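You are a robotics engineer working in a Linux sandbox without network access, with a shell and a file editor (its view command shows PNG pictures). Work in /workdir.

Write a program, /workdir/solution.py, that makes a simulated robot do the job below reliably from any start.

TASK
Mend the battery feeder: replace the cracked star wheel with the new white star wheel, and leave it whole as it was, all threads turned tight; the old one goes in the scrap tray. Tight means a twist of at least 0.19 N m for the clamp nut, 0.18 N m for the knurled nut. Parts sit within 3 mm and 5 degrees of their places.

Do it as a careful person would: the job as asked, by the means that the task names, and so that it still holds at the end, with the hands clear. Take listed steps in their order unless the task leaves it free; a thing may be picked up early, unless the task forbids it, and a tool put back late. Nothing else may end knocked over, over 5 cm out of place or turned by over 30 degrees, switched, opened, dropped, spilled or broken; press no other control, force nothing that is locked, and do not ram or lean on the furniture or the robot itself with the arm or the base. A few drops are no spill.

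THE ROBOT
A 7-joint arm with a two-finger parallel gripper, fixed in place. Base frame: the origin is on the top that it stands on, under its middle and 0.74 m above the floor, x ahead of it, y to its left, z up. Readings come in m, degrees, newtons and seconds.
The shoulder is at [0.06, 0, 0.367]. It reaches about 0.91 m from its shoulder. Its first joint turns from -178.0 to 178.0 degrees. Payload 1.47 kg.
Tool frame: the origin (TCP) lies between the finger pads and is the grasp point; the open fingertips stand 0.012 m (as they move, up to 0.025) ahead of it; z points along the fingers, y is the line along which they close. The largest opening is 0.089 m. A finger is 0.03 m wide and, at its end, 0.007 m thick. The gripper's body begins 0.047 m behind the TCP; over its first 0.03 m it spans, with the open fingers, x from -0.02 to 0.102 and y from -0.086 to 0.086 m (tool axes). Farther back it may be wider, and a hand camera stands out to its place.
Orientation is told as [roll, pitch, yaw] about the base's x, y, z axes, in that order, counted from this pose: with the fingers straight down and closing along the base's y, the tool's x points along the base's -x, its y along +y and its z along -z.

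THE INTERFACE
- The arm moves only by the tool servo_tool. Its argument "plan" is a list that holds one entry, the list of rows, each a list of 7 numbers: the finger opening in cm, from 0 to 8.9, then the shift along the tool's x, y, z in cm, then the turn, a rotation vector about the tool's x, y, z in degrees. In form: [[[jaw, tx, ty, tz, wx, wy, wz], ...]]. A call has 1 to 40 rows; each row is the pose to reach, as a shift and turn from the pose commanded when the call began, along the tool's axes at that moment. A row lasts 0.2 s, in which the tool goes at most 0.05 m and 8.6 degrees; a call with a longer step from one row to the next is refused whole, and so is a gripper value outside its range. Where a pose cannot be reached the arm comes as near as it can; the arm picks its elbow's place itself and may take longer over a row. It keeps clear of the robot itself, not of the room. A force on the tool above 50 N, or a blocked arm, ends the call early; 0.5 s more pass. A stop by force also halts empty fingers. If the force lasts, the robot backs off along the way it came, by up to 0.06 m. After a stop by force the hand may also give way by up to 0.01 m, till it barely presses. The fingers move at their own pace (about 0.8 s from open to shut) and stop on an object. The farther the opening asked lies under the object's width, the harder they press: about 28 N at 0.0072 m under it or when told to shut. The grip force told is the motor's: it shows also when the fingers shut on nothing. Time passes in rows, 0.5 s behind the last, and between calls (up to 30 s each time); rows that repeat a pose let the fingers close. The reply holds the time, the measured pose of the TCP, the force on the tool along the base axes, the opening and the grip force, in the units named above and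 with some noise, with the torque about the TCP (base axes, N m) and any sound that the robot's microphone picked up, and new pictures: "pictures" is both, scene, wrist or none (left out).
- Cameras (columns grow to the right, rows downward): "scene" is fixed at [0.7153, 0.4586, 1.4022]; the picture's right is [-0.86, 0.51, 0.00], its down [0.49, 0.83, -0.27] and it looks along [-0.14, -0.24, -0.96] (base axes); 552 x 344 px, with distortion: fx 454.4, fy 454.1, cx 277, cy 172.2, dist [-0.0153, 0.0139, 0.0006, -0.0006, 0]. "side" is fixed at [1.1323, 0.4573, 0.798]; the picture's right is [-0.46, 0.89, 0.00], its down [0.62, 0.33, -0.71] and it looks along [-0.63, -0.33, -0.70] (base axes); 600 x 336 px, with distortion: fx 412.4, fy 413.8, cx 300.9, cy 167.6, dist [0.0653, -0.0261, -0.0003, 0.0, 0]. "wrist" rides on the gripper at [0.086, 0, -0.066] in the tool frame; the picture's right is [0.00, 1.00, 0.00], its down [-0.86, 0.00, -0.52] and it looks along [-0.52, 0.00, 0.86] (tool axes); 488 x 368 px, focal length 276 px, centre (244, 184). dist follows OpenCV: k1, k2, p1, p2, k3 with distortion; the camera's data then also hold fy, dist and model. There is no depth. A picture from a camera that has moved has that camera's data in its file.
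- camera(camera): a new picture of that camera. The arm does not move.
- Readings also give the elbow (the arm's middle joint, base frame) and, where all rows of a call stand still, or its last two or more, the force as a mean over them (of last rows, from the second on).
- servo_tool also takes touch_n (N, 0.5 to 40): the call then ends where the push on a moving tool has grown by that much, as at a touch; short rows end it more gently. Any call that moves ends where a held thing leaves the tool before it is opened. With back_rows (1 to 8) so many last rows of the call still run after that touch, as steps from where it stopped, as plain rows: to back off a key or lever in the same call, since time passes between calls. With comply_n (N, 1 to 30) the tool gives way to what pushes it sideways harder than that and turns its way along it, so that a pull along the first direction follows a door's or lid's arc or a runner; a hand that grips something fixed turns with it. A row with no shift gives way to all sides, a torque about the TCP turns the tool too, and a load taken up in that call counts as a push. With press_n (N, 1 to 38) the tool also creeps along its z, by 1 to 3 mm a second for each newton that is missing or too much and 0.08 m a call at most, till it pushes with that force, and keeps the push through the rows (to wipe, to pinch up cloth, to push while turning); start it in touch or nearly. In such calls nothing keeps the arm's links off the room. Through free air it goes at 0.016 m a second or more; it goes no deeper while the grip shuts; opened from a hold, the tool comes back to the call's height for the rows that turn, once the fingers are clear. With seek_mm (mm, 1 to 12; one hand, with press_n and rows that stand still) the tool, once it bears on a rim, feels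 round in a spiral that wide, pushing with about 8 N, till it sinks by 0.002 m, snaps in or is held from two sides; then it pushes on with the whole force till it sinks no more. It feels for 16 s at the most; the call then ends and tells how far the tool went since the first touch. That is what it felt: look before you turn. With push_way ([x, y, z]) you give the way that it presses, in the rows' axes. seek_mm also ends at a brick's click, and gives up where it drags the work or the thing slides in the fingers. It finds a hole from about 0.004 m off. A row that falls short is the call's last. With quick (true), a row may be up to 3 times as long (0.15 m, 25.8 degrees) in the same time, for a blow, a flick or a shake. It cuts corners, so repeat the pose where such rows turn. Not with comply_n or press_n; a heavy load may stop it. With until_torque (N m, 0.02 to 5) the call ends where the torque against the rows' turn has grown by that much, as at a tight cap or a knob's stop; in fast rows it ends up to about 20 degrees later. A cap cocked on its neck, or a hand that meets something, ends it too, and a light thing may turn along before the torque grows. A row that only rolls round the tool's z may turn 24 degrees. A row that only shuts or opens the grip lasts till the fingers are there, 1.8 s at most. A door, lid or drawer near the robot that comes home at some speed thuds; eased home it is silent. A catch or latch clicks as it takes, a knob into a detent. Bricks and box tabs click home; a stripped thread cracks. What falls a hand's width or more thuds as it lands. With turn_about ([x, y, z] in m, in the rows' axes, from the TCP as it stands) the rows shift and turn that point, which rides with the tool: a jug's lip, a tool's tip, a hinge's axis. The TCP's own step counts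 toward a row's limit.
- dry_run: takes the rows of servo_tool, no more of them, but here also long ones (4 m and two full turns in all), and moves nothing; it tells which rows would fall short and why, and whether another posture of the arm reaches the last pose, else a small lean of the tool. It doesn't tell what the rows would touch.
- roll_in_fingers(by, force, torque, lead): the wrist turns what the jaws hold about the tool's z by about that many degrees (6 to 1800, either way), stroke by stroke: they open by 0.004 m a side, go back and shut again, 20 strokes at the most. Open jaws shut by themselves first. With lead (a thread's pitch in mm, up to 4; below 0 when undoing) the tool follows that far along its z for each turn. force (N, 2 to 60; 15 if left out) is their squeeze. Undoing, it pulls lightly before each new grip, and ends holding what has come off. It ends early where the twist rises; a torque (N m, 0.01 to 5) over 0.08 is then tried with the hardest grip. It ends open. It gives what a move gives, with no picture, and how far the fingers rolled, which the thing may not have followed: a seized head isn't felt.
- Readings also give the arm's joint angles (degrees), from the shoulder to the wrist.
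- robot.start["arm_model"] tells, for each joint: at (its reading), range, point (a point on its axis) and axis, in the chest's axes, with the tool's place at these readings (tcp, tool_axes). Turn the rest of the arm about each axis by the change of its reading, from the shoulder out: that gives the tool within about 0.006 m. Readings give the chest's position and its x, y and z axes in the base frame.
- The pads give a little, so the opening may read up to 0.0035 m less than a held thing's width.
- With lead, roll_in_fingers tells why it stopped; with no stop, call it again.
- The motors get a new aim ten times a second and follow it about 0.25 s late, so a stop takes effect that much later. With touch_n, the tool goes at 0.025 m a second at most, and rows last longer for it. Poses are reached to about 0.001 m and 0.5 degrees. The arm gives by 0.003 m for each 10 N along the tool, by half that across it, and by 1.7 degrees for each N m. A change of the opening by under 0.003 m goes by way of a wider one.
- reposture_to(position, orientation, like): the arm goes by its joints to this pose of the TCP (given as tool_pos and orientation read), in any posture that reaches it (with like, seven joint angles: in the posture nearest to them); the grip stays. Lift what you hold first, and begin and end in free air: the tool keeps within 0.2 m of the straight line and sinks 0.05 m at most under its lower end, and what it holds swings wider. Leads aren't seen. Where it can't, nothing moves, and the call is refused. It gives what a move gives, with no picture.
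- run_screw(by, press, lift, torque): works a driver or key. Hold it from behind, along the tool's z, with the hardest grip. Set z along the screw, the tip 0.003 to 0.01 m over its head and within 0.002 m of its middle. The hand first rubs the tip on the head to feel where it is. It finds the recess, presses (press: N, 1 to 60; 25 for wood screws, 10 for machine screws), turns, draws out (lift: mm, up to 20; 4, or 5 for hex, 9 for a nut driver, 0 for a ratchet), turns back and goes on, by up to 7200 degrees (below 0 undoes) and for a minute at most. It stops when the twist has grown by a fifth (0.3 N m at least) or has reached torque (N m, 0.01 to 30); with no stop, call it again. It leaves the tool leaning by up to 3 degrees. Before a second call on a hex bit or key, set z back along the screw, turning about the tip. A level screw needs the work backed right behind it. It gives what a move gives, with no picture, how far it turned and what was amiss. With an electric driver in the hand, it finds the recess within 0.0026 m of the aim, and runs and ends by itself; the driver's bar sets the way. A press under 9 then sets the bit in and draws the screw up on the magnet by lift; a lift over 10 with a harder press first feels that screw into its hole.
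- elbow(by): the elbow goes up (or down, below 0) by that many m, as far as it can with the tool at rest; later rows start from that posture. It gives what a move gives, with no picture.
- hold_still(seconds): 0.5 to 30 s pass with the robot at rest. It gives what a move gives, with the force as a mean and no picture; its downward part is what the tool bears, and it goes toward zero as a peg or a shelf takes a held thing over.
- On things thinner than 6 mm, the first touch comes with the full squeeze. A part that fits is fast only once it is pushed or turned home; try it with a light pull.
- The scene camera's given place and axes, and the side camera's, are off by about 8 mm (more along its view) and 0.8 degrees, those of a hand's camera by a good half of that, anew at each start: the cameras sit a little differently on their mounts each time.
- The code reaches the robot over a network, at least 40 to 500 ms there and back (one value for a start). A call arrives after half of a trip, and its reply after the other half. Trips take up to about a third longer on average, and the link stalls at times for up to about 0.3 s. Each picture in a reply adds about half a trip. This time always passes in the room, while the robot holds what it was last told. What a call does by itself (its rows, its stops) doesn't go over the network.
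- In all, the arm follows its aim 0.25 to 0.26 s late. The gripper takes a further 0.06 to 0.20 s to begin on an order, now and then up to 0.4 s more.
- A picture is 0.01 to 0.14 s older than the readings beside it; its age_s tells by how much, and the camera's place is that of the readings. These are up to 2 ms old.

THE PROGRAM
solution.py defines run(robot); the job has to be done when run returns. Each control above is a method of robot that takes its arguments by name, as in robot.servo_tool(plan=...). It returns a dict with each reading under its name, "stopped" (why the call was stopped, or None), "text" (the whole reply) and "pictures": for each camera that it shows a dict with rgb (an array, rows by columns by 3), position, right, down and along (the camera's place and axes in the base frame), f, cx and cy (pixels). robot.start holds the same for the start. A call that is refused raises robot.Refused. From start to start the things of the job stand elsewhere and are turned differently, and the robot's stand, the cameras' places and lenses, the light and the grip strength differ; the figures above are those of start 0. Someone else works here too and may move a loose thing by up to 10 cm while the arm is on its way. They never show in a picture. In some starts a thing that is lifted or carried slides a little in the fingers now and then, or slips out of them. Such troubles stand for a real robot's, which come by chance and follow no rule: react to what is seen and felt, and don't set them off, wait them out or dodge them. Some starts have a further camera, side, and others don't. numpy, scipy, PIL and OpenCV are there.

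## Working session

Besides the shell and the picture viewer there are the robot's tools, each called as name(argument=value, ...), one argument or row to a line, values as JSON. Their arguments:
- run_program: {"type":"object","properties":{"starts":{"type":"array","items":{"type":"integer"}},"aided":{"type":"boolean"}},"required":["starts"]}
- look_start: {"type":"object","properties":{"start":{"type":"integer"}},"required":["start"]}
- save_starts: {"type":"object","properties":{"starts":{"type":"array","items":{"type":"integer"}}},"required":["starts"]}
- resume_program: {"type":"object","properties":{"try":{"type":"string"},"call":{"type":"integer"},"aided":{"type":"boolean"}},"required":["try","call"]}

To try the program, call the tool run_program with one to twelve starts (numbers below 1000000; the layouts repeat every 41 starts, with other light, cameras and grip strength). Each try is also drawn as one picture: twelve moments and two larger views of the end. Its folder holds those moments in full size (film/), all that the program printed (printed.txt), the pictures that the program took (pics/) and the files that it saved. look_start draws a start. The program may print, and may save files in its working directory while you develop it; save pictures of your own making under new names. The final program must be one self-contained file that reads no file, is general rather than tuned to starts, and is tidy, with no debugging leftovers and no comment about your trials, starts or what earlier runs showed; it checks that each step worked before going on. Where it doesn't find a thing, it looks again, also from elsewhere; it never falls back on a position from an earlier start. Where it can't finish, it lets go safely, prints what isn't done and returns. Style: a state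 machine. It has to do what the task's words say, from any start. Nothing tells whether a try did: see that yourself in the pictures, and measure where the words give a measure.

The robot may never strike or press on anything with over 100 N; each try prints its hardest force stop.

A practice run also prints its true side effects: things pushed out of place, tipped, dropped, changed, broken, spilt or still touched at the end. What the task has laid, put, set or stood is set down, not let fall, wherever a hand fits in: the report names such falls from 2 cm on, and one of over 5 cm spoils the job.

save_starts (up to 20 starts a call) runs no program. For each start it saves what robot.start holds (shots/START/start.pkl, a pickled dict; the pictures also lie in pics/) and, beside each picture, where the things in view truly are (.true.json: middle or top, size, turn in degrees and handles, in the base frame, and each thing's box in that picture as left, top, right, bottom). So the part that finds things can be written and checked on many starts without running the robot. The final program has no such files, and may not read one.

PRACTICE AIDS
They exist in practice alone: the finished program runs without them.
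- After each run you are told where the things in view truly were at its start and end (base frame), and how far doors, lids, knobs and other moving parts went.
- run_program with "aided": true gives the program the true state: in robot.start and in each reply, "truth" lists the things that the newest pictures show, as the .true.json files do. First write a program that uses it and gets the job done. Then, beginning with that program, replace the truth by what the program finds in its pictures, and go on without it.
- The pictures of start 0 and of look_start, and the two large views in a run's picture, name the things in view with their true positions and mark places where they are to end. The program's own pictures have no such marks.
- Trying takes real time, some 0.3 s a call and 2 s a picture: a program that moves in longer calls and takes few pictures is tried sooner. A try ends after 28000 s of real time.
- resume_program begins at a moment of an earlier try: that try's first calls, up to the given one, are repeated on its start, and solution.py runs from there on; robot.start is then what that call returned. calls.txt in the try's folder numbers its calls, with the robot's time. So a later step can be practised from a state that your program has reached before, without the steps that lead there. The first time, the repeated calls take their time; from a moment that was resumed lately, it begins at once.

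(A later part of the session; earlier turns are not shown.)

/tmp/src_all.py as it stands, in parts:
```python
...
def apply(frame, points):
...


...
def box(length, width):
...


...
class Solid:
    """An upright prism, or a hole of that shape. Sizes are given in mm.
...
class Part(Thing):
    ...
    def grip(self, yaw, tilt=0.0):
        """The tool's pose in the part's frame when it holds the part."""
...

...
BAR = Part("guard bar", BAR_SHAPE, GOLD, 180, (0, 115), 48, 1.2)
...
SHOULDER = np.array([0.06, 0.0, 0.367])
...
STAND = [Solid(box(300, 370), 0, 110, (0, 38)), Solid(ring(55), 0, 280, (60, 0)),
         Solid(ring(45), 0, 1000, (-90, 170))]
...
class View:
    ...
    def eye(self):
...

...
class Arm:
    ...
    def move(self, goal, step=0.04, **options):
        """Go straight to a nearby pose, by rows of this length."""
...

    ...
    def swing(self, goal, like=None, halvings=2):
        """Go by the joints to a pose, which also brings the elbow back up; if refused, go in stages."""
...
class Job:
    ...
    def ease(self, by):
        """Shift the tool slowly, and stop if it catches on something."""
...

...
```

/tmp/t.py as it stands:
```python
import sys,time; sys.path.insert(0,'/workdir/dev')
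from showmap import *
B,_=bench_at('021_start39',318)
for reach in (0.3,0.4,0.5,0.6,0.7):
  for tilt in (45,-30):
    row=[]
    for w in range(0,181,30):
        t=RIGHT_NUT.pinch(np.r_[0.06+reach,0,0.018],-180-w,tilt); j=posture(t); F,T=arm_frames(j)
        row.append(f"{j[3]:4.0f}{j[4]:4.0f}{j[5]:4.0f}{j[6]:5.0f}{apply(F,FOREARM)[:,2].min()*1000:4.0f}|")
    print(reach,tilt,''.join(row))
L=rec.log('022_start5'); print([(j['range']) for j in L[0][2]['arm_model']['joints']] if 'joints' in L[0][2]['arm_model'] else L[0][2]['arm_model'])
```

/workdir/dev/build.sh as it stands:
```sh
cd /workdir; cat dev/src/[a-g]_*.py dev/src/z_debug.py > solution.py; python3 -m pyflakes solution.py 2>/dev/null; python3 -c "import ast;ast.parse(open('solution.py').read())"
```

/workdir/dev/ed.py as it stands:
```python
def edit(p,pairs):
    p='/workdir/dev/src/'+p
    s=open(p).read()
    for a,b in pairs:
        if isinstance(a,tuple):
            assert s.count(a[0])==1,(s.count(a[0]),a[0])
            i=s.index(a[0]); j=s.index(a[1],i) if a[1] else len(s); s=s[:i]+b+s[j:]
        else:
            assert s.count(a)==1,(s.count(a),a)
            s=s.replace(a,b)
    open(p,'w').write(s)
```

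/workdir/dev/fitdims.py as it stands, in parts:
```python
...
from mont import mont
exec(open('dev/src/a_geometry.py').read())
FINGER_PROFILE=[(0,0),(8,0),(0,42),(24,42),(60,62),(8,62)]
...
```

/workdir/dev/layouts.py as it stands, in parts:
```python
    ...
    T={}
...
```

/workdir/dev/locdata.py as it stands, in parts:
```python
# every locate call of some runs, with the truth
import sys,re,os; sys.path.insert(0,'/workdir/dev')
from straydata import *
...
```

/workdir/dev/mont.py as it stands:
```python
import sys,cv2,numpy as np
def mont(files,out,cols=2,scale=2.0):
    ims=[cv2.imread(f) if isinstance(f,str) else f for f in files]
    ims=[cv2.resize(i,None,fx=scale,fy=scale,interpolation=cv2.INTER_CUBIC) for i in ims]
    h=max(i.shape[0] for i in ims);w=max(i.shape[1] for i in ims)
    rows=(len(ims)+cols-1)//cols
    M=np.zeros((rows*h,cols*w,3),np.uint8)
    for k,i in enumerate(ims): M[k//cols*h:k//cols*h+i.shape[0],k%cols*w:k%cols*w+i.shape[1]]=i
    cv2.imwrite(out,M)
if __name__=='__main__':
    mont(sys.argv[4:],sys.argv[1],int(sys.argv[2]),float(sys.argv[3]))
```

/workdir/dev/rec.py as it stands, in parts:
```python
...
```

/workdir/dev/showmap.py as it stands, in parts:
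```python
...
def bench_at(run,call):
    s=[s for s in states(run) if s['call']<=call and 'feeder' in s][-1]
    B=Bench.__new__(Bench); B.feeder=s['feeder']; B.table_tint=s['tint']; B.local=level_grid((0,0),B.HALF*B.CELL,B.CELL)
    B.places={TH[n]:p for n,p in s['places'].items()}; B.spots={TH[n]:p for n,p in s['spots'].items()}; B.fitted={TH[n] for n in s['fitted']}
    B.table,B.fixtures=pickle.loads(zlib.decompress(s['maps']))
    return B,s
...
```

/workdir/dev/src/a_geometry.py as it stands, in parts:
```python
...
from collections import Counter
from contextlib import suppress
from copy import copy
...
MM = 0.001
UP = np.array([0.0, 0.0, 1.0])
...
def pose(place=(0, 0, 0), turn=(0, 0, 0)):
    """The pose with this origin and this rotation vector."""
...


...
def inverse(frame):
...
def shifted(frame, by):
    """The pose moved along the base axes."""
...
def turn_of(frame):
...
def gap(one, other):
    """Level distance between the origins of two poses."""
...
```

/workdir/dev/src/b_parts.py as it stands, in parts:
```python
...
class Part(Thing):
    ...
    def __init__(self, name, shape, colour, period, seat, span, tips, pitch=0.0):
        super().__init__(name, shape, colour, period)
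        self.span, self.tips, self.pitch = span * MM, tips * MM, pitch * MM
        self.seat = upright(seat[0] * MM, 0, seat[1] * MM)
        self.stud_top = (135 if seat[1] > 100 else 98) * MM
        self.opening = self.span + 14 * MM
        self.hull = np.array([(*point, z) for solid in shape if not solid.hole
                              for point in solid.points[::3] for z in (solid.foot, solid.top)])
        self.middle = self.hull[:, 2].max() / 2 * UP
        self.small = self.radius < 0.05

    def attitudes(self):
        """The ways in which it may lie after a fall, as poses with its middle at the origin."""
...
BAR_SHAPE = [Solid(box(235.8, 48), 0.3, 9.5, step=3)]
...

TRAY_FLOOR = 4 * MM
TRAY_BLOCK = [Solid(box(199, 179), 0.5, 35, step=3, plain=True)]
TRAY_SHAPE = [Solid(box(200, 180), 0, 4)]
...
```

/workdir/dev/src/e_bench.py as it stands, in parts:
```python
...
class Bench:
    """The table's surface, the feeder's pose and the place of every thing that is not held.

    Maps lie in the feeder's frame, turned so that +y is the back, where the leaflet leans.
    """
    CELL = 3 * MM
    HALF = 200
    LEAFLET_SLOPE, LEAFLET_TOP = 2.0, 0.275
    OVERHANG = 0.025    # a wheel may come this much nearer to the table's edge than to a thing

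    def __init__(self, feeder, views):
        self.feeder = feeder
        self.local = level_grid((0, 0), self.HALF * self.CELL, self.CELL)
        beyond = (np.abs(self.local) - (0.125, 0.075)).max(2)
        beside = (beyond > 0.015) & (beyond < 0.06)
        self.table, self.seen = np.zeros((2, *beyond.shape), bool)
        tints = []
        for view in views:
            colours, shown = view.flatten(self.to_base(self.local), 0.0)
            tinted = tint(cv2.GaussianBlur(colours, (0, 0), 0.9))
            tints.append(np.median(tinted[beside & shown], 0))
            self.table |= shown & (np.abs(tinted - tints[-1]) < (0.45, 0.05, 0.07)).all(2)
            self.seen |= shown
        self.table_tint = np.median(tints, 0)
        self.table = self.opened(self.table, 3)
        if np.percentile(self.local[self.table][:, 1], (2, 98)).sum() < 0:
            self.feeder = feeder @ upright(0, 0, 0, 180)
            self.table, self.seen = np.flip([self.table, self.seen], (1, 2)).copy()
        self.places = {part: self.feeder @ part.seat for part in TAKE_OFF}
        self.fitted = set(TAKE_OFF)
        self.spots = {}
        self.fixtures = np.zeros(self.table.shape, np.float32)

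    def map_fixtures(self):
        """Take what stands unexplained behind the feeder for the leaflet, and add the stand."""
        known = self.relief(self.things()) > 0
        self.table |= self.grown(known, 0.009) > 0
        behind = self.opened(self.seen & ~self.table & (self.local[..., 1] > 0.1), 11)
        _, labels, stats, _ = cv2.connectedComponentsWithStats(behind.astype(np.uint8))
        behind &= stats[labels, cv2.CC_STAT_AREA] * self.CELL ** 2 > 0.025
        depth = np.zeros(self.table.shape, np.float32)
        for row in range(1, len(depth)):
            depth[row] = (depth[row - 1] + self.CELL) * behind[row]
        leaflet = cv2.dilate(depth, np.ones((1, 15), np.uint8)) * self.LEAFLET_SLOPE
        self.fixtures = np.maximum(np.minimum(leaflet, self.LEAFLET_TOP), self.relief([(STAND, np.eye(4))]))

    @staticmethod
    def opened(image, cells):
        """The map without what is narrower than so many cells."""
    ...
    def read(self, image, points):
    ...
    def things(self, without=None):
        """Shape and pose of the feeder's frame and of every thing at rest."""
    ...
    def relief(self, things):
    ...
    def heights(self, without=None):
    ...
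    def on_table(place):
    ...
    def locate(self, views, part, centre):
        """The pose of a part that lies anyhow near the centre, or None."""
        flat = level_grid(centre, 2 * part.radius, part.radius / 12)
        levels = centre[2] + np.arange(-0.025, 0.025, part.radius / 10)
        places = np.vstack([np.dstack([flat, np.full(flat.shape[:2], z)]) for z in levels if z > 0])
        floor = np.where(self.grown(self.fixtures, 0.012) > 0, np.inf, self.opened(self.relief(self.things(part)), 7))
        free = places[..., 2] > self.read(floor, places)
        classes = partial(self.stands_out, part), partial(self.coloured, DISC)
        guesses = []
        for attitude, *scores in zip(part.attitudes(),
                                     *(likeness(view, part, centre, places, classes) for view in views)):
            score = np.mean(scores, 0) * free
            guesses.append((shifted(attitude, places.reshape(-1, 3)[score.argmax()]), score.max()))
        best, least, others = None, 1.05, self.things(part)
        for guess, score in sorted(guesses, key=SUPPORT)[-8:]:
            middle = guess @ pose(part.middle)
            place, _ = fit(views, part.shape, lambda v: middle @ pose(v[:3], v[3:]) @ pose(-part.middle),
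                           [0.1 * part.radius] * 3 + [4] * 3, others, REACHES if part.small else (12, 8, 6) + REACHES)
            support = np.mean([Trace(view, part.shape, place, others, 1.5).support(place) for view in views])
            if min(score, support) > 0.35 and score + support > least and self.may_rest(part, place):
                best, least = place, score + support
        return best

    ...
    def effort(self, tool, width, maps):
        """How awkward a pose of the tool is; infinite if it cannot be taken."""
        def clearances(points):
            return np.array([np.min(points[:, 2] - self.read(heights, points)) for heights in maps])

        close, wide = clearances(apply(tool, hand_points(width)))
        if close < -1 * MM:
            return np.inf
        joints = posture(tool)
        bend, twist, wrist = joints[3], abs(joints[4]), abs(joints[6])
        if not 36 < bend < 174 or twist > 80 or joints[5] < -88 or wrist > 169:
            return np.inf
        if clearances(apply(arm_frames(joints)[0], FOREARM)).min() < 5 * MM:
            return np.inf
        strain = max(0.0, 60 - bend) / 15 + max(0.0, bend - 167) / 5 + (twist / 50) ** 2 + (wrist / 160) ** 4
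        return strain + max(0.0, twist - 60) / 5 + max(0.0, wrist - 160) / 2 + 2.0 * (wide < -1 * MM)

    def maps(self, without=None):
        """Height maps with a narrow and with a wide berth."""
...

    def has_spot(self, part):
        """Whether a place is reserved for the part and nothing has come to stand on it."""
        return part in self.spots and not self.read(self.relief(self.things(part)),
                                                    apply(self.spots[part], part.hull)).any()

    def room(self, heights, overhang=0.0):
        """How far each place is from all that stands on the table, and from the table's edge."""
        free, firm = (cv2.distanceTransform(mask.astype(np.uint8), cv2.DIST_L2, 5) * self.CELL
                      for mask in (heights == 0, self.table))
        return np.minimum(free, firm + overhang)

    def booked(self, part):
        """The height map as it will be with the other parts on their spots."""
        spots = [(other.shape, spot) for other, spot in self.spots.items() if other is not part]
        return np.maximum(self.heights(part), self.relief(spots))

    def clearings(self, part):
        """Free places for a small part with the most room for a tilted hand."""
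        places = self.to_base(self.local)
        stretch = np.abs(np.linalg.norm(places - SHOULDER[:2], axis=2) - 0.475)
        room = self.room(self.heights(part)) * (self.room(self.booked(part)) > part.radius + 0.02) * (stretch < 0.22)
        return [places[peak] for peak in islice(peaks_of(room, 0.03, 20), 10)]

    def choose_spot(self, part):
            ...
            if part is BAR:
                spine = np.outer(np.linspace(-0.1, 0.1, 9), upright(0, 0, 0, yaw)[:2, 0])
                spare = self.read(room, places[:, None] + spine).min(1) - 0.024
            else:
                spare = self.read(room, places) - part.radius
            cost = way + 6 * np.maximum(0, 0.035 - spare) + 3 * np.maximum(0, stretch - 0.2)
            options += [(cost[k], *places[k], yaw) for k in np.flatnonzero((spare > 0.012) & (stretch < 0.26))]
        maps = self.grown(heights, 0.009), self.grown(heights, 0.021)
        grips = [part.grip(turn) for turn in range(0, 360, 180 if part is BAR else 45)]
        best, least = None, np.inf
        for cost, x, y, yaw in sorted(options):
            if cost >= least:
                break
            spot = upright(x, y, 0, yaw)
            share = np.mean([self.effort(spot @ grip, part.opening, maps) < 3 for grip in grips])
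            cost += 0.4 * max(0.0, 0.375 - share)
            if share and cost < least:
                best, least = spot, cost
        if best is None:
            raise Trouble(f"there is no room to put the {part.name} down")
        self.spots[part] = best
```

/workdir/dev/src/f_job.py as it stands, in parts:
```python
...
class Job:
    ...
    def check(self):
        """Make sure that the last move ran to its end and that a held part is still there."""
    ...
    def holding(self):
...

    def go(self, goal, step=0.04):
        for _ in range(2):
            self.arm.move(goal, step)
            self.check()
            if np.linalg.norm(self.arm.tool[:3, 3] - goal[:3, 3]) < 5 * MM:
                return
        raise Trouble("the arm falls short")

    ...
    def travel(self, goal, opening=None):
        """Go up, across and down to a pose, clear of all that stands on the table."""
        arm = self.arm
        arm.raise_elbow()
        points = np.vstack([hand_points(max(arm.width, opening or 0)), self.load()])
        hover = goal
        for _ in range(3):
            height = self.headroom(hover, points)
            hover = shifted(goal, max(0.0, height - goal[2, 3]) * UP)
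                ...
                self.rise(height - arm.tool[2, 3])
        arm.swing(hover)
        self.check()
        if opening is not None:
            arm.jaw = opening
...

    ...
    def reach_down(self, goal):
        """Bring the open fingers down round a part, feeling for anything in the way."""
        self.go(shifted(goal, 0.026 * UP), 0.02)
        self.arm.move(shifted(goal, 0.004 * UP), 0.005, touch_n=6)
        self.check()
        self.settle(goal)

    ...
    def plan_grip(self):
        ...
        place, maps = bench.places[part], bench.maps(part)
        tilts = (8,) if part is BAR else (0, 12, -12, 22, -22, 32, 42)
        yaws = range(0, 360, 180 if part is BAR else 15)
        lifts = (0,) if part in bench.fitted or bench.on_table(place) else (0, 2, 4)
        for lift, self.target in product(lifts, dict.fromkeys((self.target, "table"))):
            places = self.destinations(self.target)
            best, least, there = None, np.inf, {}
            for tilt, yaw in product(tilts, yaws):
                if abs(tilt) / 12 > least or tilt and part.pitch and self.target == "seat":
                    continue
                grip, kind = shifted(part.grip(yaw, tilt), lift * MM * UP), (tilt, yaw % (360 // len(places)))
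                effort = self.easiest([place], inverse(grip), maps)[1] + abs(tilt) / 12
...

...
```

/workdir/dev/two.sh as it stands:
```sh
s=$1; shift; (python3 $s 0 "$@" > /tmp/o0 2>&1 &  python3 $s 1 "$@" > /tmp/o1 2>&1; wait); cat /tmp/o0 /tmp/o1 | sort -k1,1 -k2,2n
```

View /workdir/v/m.png

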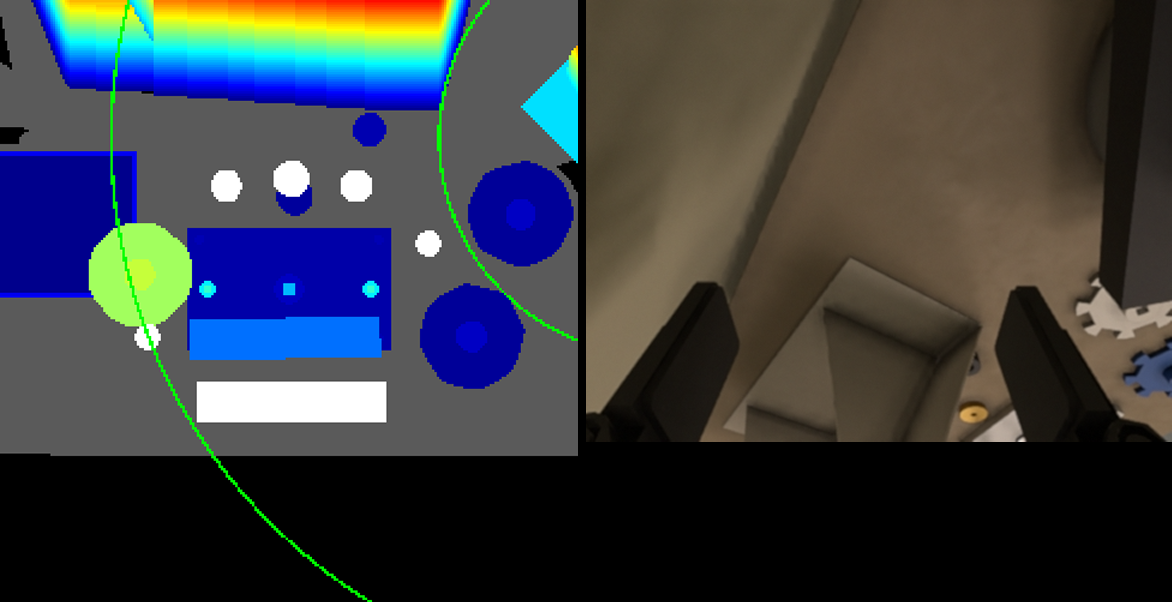

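```bash
cd /workdir && cat > /tmp/e.py <<'EOF'
import sys; sys.path.insert(0,'/workdir/dev')
from ed import edit
edit('e_bench.py',[
("""    OVERHANG = 0.025 ""","""    BACK, WALL = 0.3, 0.42    # no part goes behind the first line, and no part of the hand behind the second
    OVERHANG = 0.025 """),
("""        self.spots = {}
""","""        self.spots = {}
        self.snags = []    # poses of the tool that the arm has failed to reach
"""),
("""        self.fixtures = np.maximum(np.minimum(leaflet, self.LEAFLET_TOP), self.relief([(STAND, np.eye(4))]))
""","""        self.fixtures = np.maximum(np.minimum(leaflet, self.LEAFLET_TOP), self.relief([(STAND, np.eye(4))]))
        self.fixtures[self.local[..., 1] > self.WALL] = 1.0
        self.table &= self.local[..., 1] < self.BACK
"""),
("and add the stand.","and add stand and wall."),
("""        return strain + max(0.0, twist - 60) / 5 + max(0.0, wrist - 160) / 2 + 2.0 * (wide < -1 * MM)""",
"""        strain += max(0.0, twist - 60) / 5 + max(0.0, wrist - 160) / 2
        snags = sum(gap(tool, snag) < 0.02 and np.linalg.norm(turn_of(inverse(snag) @ tool)) < 25 for snag in self.snags)
        return strain + 2.0 * (wide < -1 * MM) + 6.0 * snags"""),
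("""        stretch = np.abs(np.linalg.norm(places - SHOULDER[:2], axis=2) - 0.475)
        room = self.room(self.heights(part)) * (self.room(self.booked(part)) > part.radius + 0.02) * (stretch < 0.22)
""","""        stretch = np.abs(np.linalg.norm(places - SHOULDER[:2], axis=2) - 0.52)
        room = self.room(self.heights(part)) * (self.room(self.booked(part)) > part.radius + 0.02) * (stretch < 0.19)
"""),
])
edit('f_job.py',[
("""        arm.swing(hover)
        self.check()
""","""        with self.heading_for(goal):
            arm.swing(hover)
            self.check()
"""),
("""        self.go(shifted(goal, 0.026 * UP), 0.02)
        self.arm.move(shifted(goal, 0.004 * UP), 0.005, touch_n=6)
        self.check()
""","""        with self.heading_for(goal):
            self.go(shifted(goal, 0.026 * UP), 0.02)
            self.arm.move(shifted(goal, 0.004 * UP), 0.005, touch_n=6)
            self.check()
"""),
("""    def go(self, goal, step=0.04):
""","""    @contextmanager
    def heading_for(self, goal):
        \"\"\"If the way to this pose fails, see to it that later plans avoid the pose.\"\"\"
        try:
            yield
        except (Trouble, self.robot.Refused):
            if self.bench and (self.in_hand is None or self.holding()):
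                self.bench.snags.append(goal)
            raise

    def go(self, goal, step=0.04):
"""),
])
edit('a_geometry.py',[("from contextlib import suppress","from contextlib import contextmanager, suppress")])
EOF
python3 /tmp/e.py; sed -i 's/    B.table,B.fixtures=pickle/    B.snags=[]; B.table,B.fixtures=pickle/' dev/showmap.py; grep -n 'locate' runs/023_start6/trace.txt | head -4 | cut -c1-150; python3 dev/locdata.py 023_start6 $(grep 'locate guard' runs/023_start6/trace.txt | head -2 | cut -d' ' -f1 | tr -d '['); ls runs/023_start6/pics | grep png | tr '\n' ' ' | cut -c1-900
```

```text
35:[121 287s]   locate guard bar near [131.0, 638.0, 5.0] None feeder frame None sup 0.57
51:[191 481s]   locate clamp nut near [87.0, 415.0, 18.0] [85.2, 404.7, 5.7] y-3.0 l44.0 feeder frame [203.3, 53.9, 5.7] y132.0 l44.0 sup 0.84
121 None None feeder frame None sup 0.57
000_scene.png 000_side.png 000_wrist.png 002_wrist.png 005_wrist.png 007_wrist.png 010_wrist.png 014_wrist.png 016_wrist.png 019_wrist.png 021_wrist.png 027_wrist.png 071_wrist.png 077_wrist.png 081_wrist.png 121_wrist.png 126_wrist.png 130_wrist.png 146_wrist.png 148_wrist.png 150_wrist.png 152_wrist.png 155_wrist.png 157_wrist.png 159_wrist.png 161_wrist.png 163_wrist.png 166_wrist.png 168_wrist.png 170_wrist.png 172_wrist.png 175_wrist.png 177_wrist.png 179_wrist.png 181_wrist.png 184_wrist.png 187_wrist.png 224_wrist.png 226_wrist.png 228_wrist.png 230_wrist.png 334_scene.png 335_wrist.png 336_side.png 
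```

```bash
cd /workdir && P=runs/023_start6/pics; python3 dev/mont.py v/m.png 3 1 $P/146_wrist.png $P/148_wrist.png $P/150_wrist.png $P/152_wrist.png $P/155_wrist.png $P/157_wrist.png
```

```text
(no output)
```

View /workdir/v/m.png

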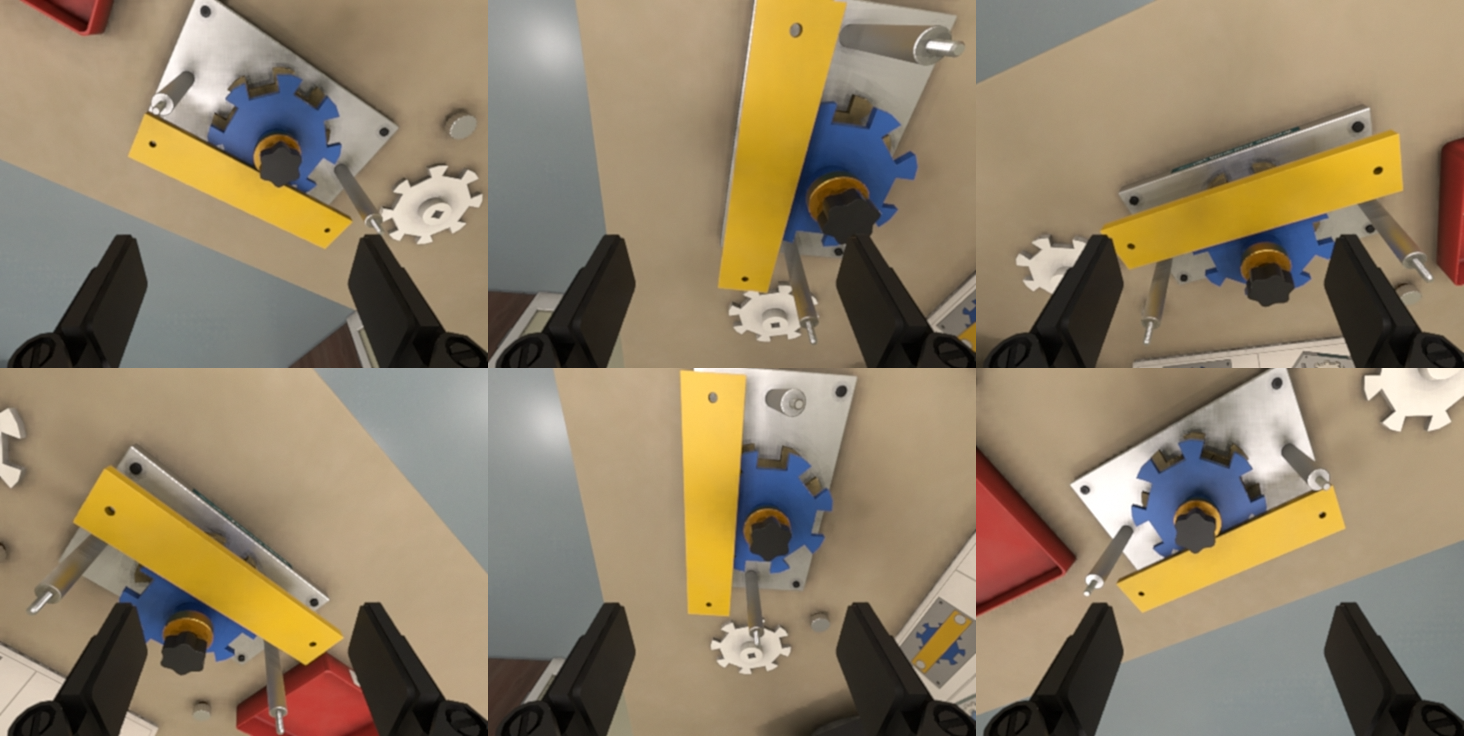

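```bash
cd /workdir && cat > /tmp/e.py <<'EOF'
import sys; sys.path.insert(0,'/workdir/dev')
from ed import edit
edit('e_bench.py',[
("levels = centre[2] + np.arange(-0.025, 0.025, part.radius / 10)","levels = centre[2] + np.arange(-1, 1, 0.07) * max(0.025, 0.7 * part.radius)"),
])
edit('f_job.py',[
("""        lifts = (0,) if part in bench.fitted or bench.on_table(place) else (0, 2, 4)
        for lift, self.target in product(lifts, dict.fromkeys((self.target, "table"))):
""","""        shifts = [(0, 0, 0)]
        if part not in bench.fitted and not bench.on_table(place):
            shifts = [(x, 0, z) for x in ((0, 42, -42) if part is BAR else (0,)) for z in (0, 2, 4)]
        for shift, self.target in product(np.array(shifts) * MM, dict.fromkeys((self.target, "table"))):
"""),
("shifted(part.grip(yaw, tilt), lift * MM * UP)","shifted(part.grip(yaw, tilt), shift)"),
])
EOF
python3 /tmp/e.py; sh dev/build.sh; python3 -c "import solution" && cat dev/evalplan.py | head -30; timeout 570 sh dev/two.sh dev/evalplan.py | cut -c1-150
```

```text
# offline check of the planner on the survey logs / true layouts
import sys,time,pickle,zlib; sys.path.insert(0,'dev')
import rec; rec.source(globals())
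from layouts import layout
for s in range(int(sys.argv[1]),40,2):
    T=layout(s); b=T['guard bar']; F=upright(*b['centre'][:2],0,b['yaw'])
    if apply(inverse(F),T['scrap tray']['centre'])[0]>0: F=F@upright(0,0,0,180)
    B=Bench.__new__(Bench); B.feeder=F; B.local=level_grid((0,0),B.HALF*B.CELL,B.CELL)
    x,y=B.local[...,0],B.local[...,1]
    B.table=(y>-0.22)&(y<0.48)&~((abs(x)<0.19)&(y>0.14)); B.places={p:F@p.seat for p in TAKE_OFF}; B.fitted=set(TAKE_OFF); B.spots={}
    B.places[TRAY]=upright(*T['scrap tray']['centre'][:2],0,b['yaw']); B.places[WHITE]=upright(*T['white']['centre'][:2],0,T['white']['yaw'])
    B.seen=np.ones(B.table.shape,bool); B.fixtures=np.zeros(B.table.shape,np.float32); B.map_fixtures()
    st=pickle.load(open(f'/workdir/shots/{s}/start.pkl','rb'))
    J=Job(type('R',(),{'start':st})); J.bench=B; t0=time.time()
    for part in (BLUE, BAR, DISC, KNOB, SPACER, RIGHT_NUT, LEFT_NUT): B.choose_spot(part)
    out=[]
    for part,target in [(p,'tray' if p is CRACKED else 'table') for p in TAKE_OFF]+[(p,'seat') for p in PUT_ON]:
        J.part,J.target=part,target
        g=J.plan_grip(); tilt=np.degrees(np.arcsin(g[2,0]))
        e0=B.effort(B.places[part]@g,part.opening,B.maps(part))
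        pl,e=J.easiest(J.destinations(J.target),inverse(g),B.maps(part)); B.places[part]=pl
        if (abs(tilt)>1 and part is not BAR) or J.target!=target or max(e,e0)>2: out.append(f'{part.name[:7]}>{J.target} t{tilt:.0f} e{e0:.1f}/{e:.1f}')
    print(s,round(time.time()-t0,1),out)
                                                                      ~~~~~~~~~~~~~^^^^^^
                                                                      ~~~~~~~~~~~~~^^^^^^
    for part in (BLUE, BAR, DISC, KNOB, SPACER, RIGHT_NUT, LEFT_NUT): B.choose_spot(part)
    for part in (BLUE, BAR, DISC, KNOB, SPACER, RIGHT_NUT, LEFT_NUT): B.choose_spot(part)
  File "/tmp/src_all.py", line 1039, in effort
  File "/tmp/src_all.py", line 1039, in effort
  File "/tmp/src_all.py", line 1102, in choose_spot
  File "/tmp/src_all.py", line 1102, in choose_spot
  File "/workdir/dev/evalplan.py", line 15, in <module>
  File "/workdir/dev/evalplan.py", line 15, in <module>
AttributeError: 'Bench' object has no attribute 'snags'
AttributeError: 'Bench' object has no attribute 'snags'
Traceback (most recent call last):
Traceback (most recent call last):
```

```bash
cd /workdir && sed -i 's/B.spots={}/B.spots={}; B.snags=[]/' dev/evalplan.py; timeout 570 sh dev/two.sh dev/evalplan.py | sort -n | cut -c1-150 | grep -v '\[\]'
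```

```text
    g=J.plan_grip(); tilt=np.degrees(np.arcsin(g[2,0]))
  File "/tmp/src_all.py", line 1355, in plan_grip
  File "/workdir/dev/evalplan.py", line 19, in <module>
0 2.6 ['cracked>tray t12 e0.1/0.3']
Traceback (most recent call last):
Trouble: the hand has no room to grip the guard bar
1 2.7 ['cracked>tray t22 e0.2/1.7']
2 2.7 ['cracked>tray t32 e0.4/0.8']
3 2.9 ['cracked>tray t22 e0.1/0.4', 'white s>seat t-12 e0.7/0.4']
4 3.6 ['cracked>tray t32 e0.9/0.8']
5 4.2 ['white s>seat t22 e0.5/0.9']
6 3.2 ['cracked>tray t32 e0.5/1.7']
7 2.9 ['cracked>tray t22 e0.2/1.7']
8 3.3 ['cracked>tray t32 e0.5/1.6']
9 4.8 ['cracked>tray t32 e0.5/1.8']
10 2.5 ['cracked>tray t12 e0.1/0.4']
12 2.8 ['cracked>tray t32 e0.4/0.7']
13 10.1 ['cracked>tray t22 e0.0/0.4']
14 3.0 ['cracked>tray t32 e0.4/0.7']
15 2.9 ['cracked>tray t22 e0.4/1.1']
16 3.6 ['cracked>tray t32 e0.7/1.1']
17 3.1 ['cracked>tray t32 e0.9/1.0']
18 3.4 ['cracked>tray t12 e0.0/0.1', 'white s>seat t-12 e0.1/0.2']
20 2.7 ['white s>seat t-22 e0.1/0.3']
21 2.7 ['cracked>tray t22 e0.8/0.9', 'white s>seat t-12 e0.0/0.3']
22 2.6 ['cracked>tray t32 e0.4/0.8']
23 2.5 ['cracked>tray t22 e0.0/0.2']
24 2.8 ['cracked>tray t32 e1.0/0.4']
26 2.7 ['cracked>tray t22 e0.0/0.4', 'white s>seat t-12 e2.1/0.5']
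27 4.6 ['cracked>tray t32 e1.0/0.7']
28 2.5 ['cracked>tray t22 e0.0/0.3']
29 3.3 ['cracked>tray t32 e0.5/1.6']
30 2.7 ['cracked>tray t12 e0.0/0.4']
31 3.5 ['cracked>tray t32 e0.9/0.9']
32 2.4 ['white s>seat t-22 e2.7/0.4']
33 2.6 ['cracked>tray t32 e0.9/0.9', 'white s>seat t0 e2.2/0.1']
35 5.7 ['cracked>tray t12 e0.0/0.2', 'white s>seat t12 e2.7/0.6']
39 4.6 ['cracked>tray t-12 e0.1/0.2', 'white s>seat t32 e0.5/1.1']
```

```bash
cd /workdir && tail -n 8 /tmp/o0 | head -3 | cut -c1-100; sed 's/range(int(sys.argv\[1\]),40,2)/map(int,sys.argv[1:])/; s/        g=J.plan_grip(); tilt/        if part is BAR: print(s,target,np.round(inverse(F)@pose(SHOULDER),2)[:2,3],np.round((inverse(F)@B.spots[BAR])[:2,3],2),[(round(B.effort(P@BAR.grip(y,t),BAR.opening,B.maps(BAR)),1),np.round(posture(P@BAR.grip(y,t))[3:]).tolist()) for P in (F@BAR.seat,B.spots[BAR]) for y in (0,180) for t in (8,)])\n        g=J.plan_grip(); tilt/' dev/evalplan.py > /tmp/t.py; for s in 34 36 38; do python3 /tmp/t.py $s 2>&1 | grep -v '^ '| cut -c1-300; done
```

```text
28 2.5 ['cracked>tray t22 e0.0/0.3']
30 2.7 ['cracked>tray t12 e0.0/0.4']
32 2.4 ['white s>seat t-22 e2.7/0.4']
34 table [0.51 0.22] [-0.02 -0.14] [(np.float64(0.0), [116.0, -6.0, 30.0, 30.0]), (np.float64(1.0), [99.0, 4.0, 54.0, -160.0]), (inf, [87.0, -8.0, 31.0, 42.0]), (inf, [66.0, 5.0, 56.0, -150.0])]
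Traceback (most recent call last):
Trouble: the hand has no room to grip the guard bar
36 table [-0.51  0.12] [ 0.02 -0.14] [(np.float64(5.5), [107.0, -2.0, 51.0, 169.0]), (np.float64(0.0), [124.0, 4.0, 26.0, -18.0]), (np.float64(1.0), [86.0, -4.0, 47.0, 158.0]), (np.float64(0.0), [104.0, 9.0, 22.0, -35.0])]
36 seat [-0.51  0.12] [ 0.02 -0.14] [(np.float64(5.5), [107.0, -2.0, 51.0, 169.0]), (np.float64(0.0), [124.0, 4.0, 26.0, -18.0]), (np.float64(1.0), [86.0, -4.0, 47.0, 158.0]), (np.float64(0.0), [104.0, 9.0, 22.0, -35.0])]
36 4.3 ['white s>seat t32 e1.0/1.1']
38 table [0.51 0.32] [ 0.02 -0.14] [(np.float64(0.0), [103.0, -7.0, 36.0, 39.0]), (np.float64(0.8), [85.0, 5.0, 59.0, -152.0]), (np.float64(0.0), [76.0, -9.0, 37.0, 52.0]), (np.float64(1.2), [51.0, 6.0, 62.0, -141.0])]
38 seat [0.51 0.32] [ 0.02 -0.14] [(np.float64(0.0), [103.0, -7.0, 36.0, 39.0]), (np.float64(0.8), [85.0, 5.0, 59.0, -152.0]), (np.float64(0.0), [76.0, -9.0, 37.0, 52.0]), (np.float64(1.2), [51.0, 6.0, 62.0, -141.0])]
38 4.0 ['cracked>tray t32 e0.5/1.8', 'white s>seat t-12 e0.5/0.3']
```

```bash
cd /workdir && cat > /tmp/e.py <<'EOF'
import sys; sys.path.insert(0,'/workdir/dev')
from ed import edit
edit('b_parts.py',[
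("""        self.small = self.radius < 0.05
""","""        self.small = self.radius < 0.05
        self.tilts = (8,) if shape is BAR_SHAPE else (0, 12, -12, 22, -22, 32, 42)    # of the hand that grips it
"""),
])
edit('e_bench.py',[
("grips = [part.grip(turn) for","grips = [part.grip(turn, part.tilts[0]) for"),
])
edit('f_job.py',[
("""        tilts = (8,) if part is BAR else (0, 12, -12, 22, -22, 32, 42)
""",""),
("for tilt, yaw in product(tilts, yaws):","for tilt, yaw in product(part.tilts, yaws):"),
])
EOF
python3 /tmp/e.py; timeout 570 sh dev/two.sh dev/evalplan.py | sort -n | cut -c1-150 | grep  'guard\|Troub\|table\|^3[4-9]'; sh dev/build.sh; python3 -c "import solution"
```

```text
Trouble: the hand has no room to grip the guard bar
35 7.9 ['cracked>tray t12 e0.0/0.2', 'white s>seat t12 e2.7/0.6']
37 4.3 []
39 4.8 ['cracked>tray t-12 e0.1/0.2', 'white s>seat t32 e0.5/1.1']
```

```bash
cd /workdir && cat >> /tmp/t.py <<'EOF'
EOF
sed -i 's/^        g=J.plan_grip(); tilt/        if part is BAR:\n            for y in (0,180):\n                t=B.spots[BAR]@BAR.grip(y,8); M=B.maps(BAR); H=apply(t,hand_points(BAR.opening)); c=H[:,2]-B.read(M[0],H); A=apply(arm_frames(posture(t))[0],FOREARM); d=A[:,2]-B.read(M[1],A); print("hand",c.min(),apply(inverse(F),H[c.argmin()]),"arm",d.min(),apply(inverse(F),A[d.argmin()]),{p.name:np.round((inverse(F)@q)[:2,3],3).tolist() for p,q in B.places.items() if q[2,3]<0.01})\n        g=J.plan_grip(); tilt/' /tmp/t.py; python3 /tmp/t.py 34 2>&1 | grep -v '^ ' | cut -c1-400
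```

```text
34 table [0.51 0.22] [-0.02 -0.14] [(np.float64(0.0), [116.0, -6.0, 30.0, 30.0]), (np.float64(1.0), [99.0, 4.0, 54.0, -160.0]), (inf, [87.0, -8.0, 31.0, 42.0]), (inf, [66.0, 5.0, 56.0, -150.0])]
hand -0.01322369849763758 [-0.02049088 -0.18        0.0050763 ] arm 0.13680310156650932 [ 0.09548534 -0.00725671  0.27180311] {'right knurled nut': [0.102, -0.195], 'left knurled nut': [-0.024, -0.195], 'scrap tray': [-0.291, 0.08], 'white star wheel': [0.225, 0.031]}
hand -0.01322369849763758 [-0.02750912 -0.18        0.0050763 ] arm 0.1635074480020618 [ 0.02676993 -0.05634451  0.22900745] {'right knurled nut': [0.102, -0.195], 'left knurled nut': [-0.024, -0.195], 'scrap tray': [-0.291, 0.08], 'white star wheel': [0.225, 0.031]}
Traceback (most recent call last):
Trouble: the hand has no room to grip the guard bar
```

```bash
cd /workdir && cat > /tmp/e.py <<'EOF'
import sys; sys.path.insert(0,'/workdir/dev')
from ed import edit
edit('b_parts.py',[
("""
TRAY_FLOOR =""","""BAR_BERTH = BAR_SHAPE + [Solid(box(30, 76), 0, 9.5)]    # with room for the fingers

TRAY_FLOOR ="""),
])
edit('e_bench.py',[
("""        spots = [(other.shape, spot) for other, spot in self.spots.items() if other is not part]
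""","""        spots = [(BAR_BERTH if other is BAR else other.shape, spot)
                 for other, spot in self.spots.items() if other is not part]
"""),
(("    def has_spot(self, part):","    def room(self"),'''    def access(self, part, spot, maps):
        """The share of the hand's turns in which it can hold the part on this spot with ease."""
        return np.mean([self.effort(spot @ part.grip(yaw, part.tilts[0]), part.opening, maps) < 3
                        for yaw in range(0, 360, 180 if part is BAR else 45)])

    def has_spot(self, part):
        """Whether a place is reserved for the part and nothing has come to stand on it or too near."""
        if part not in self.spots or not self.access(part, self.spots[part], self.maps(part)):
            return False
        return not self.read(self.relief(self.things(part)), apply(self.spots[part], part.hull)).any()

'''),
("""        grips = [part.grip(turn, part.tilts[0]) for turn in range(0, 360, 180 if part is BAR else 45)]
""",""),
("np.mean([self.effort(spot @ grip, part.opening, maps) < 3 for grip in grips])","self.access(part, spot, maps)"),
])
EOF
python3 /tmp/e.py; timeout 570 sh dev/two.sh dev/evalplan.py | sort -n | cut -c1-150 | grep  'guard\|Troub\|table\|^3[4-9]'; sh dev/build.sh; python3 -c "import solution"
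```

```text
34 8.5 ['cracked>tray t32 e0.9/1.0']
35 8.9 ['cracked>tray t12 e0.0/0.2', 'white s>seat t12 e2.7/0.6']
36 6.3 ['white s>seat t32 e1.0/1.1']
37 4.3 []
38 5.0 ['cracked>tray t32 e0.5/1.8', 'white s>seat t-12 e0.5/0.3']
39 5.1 ['cracked>tray t-12 e0.1/0.2', 'white s>seat t32 e0.5/1.1']
```

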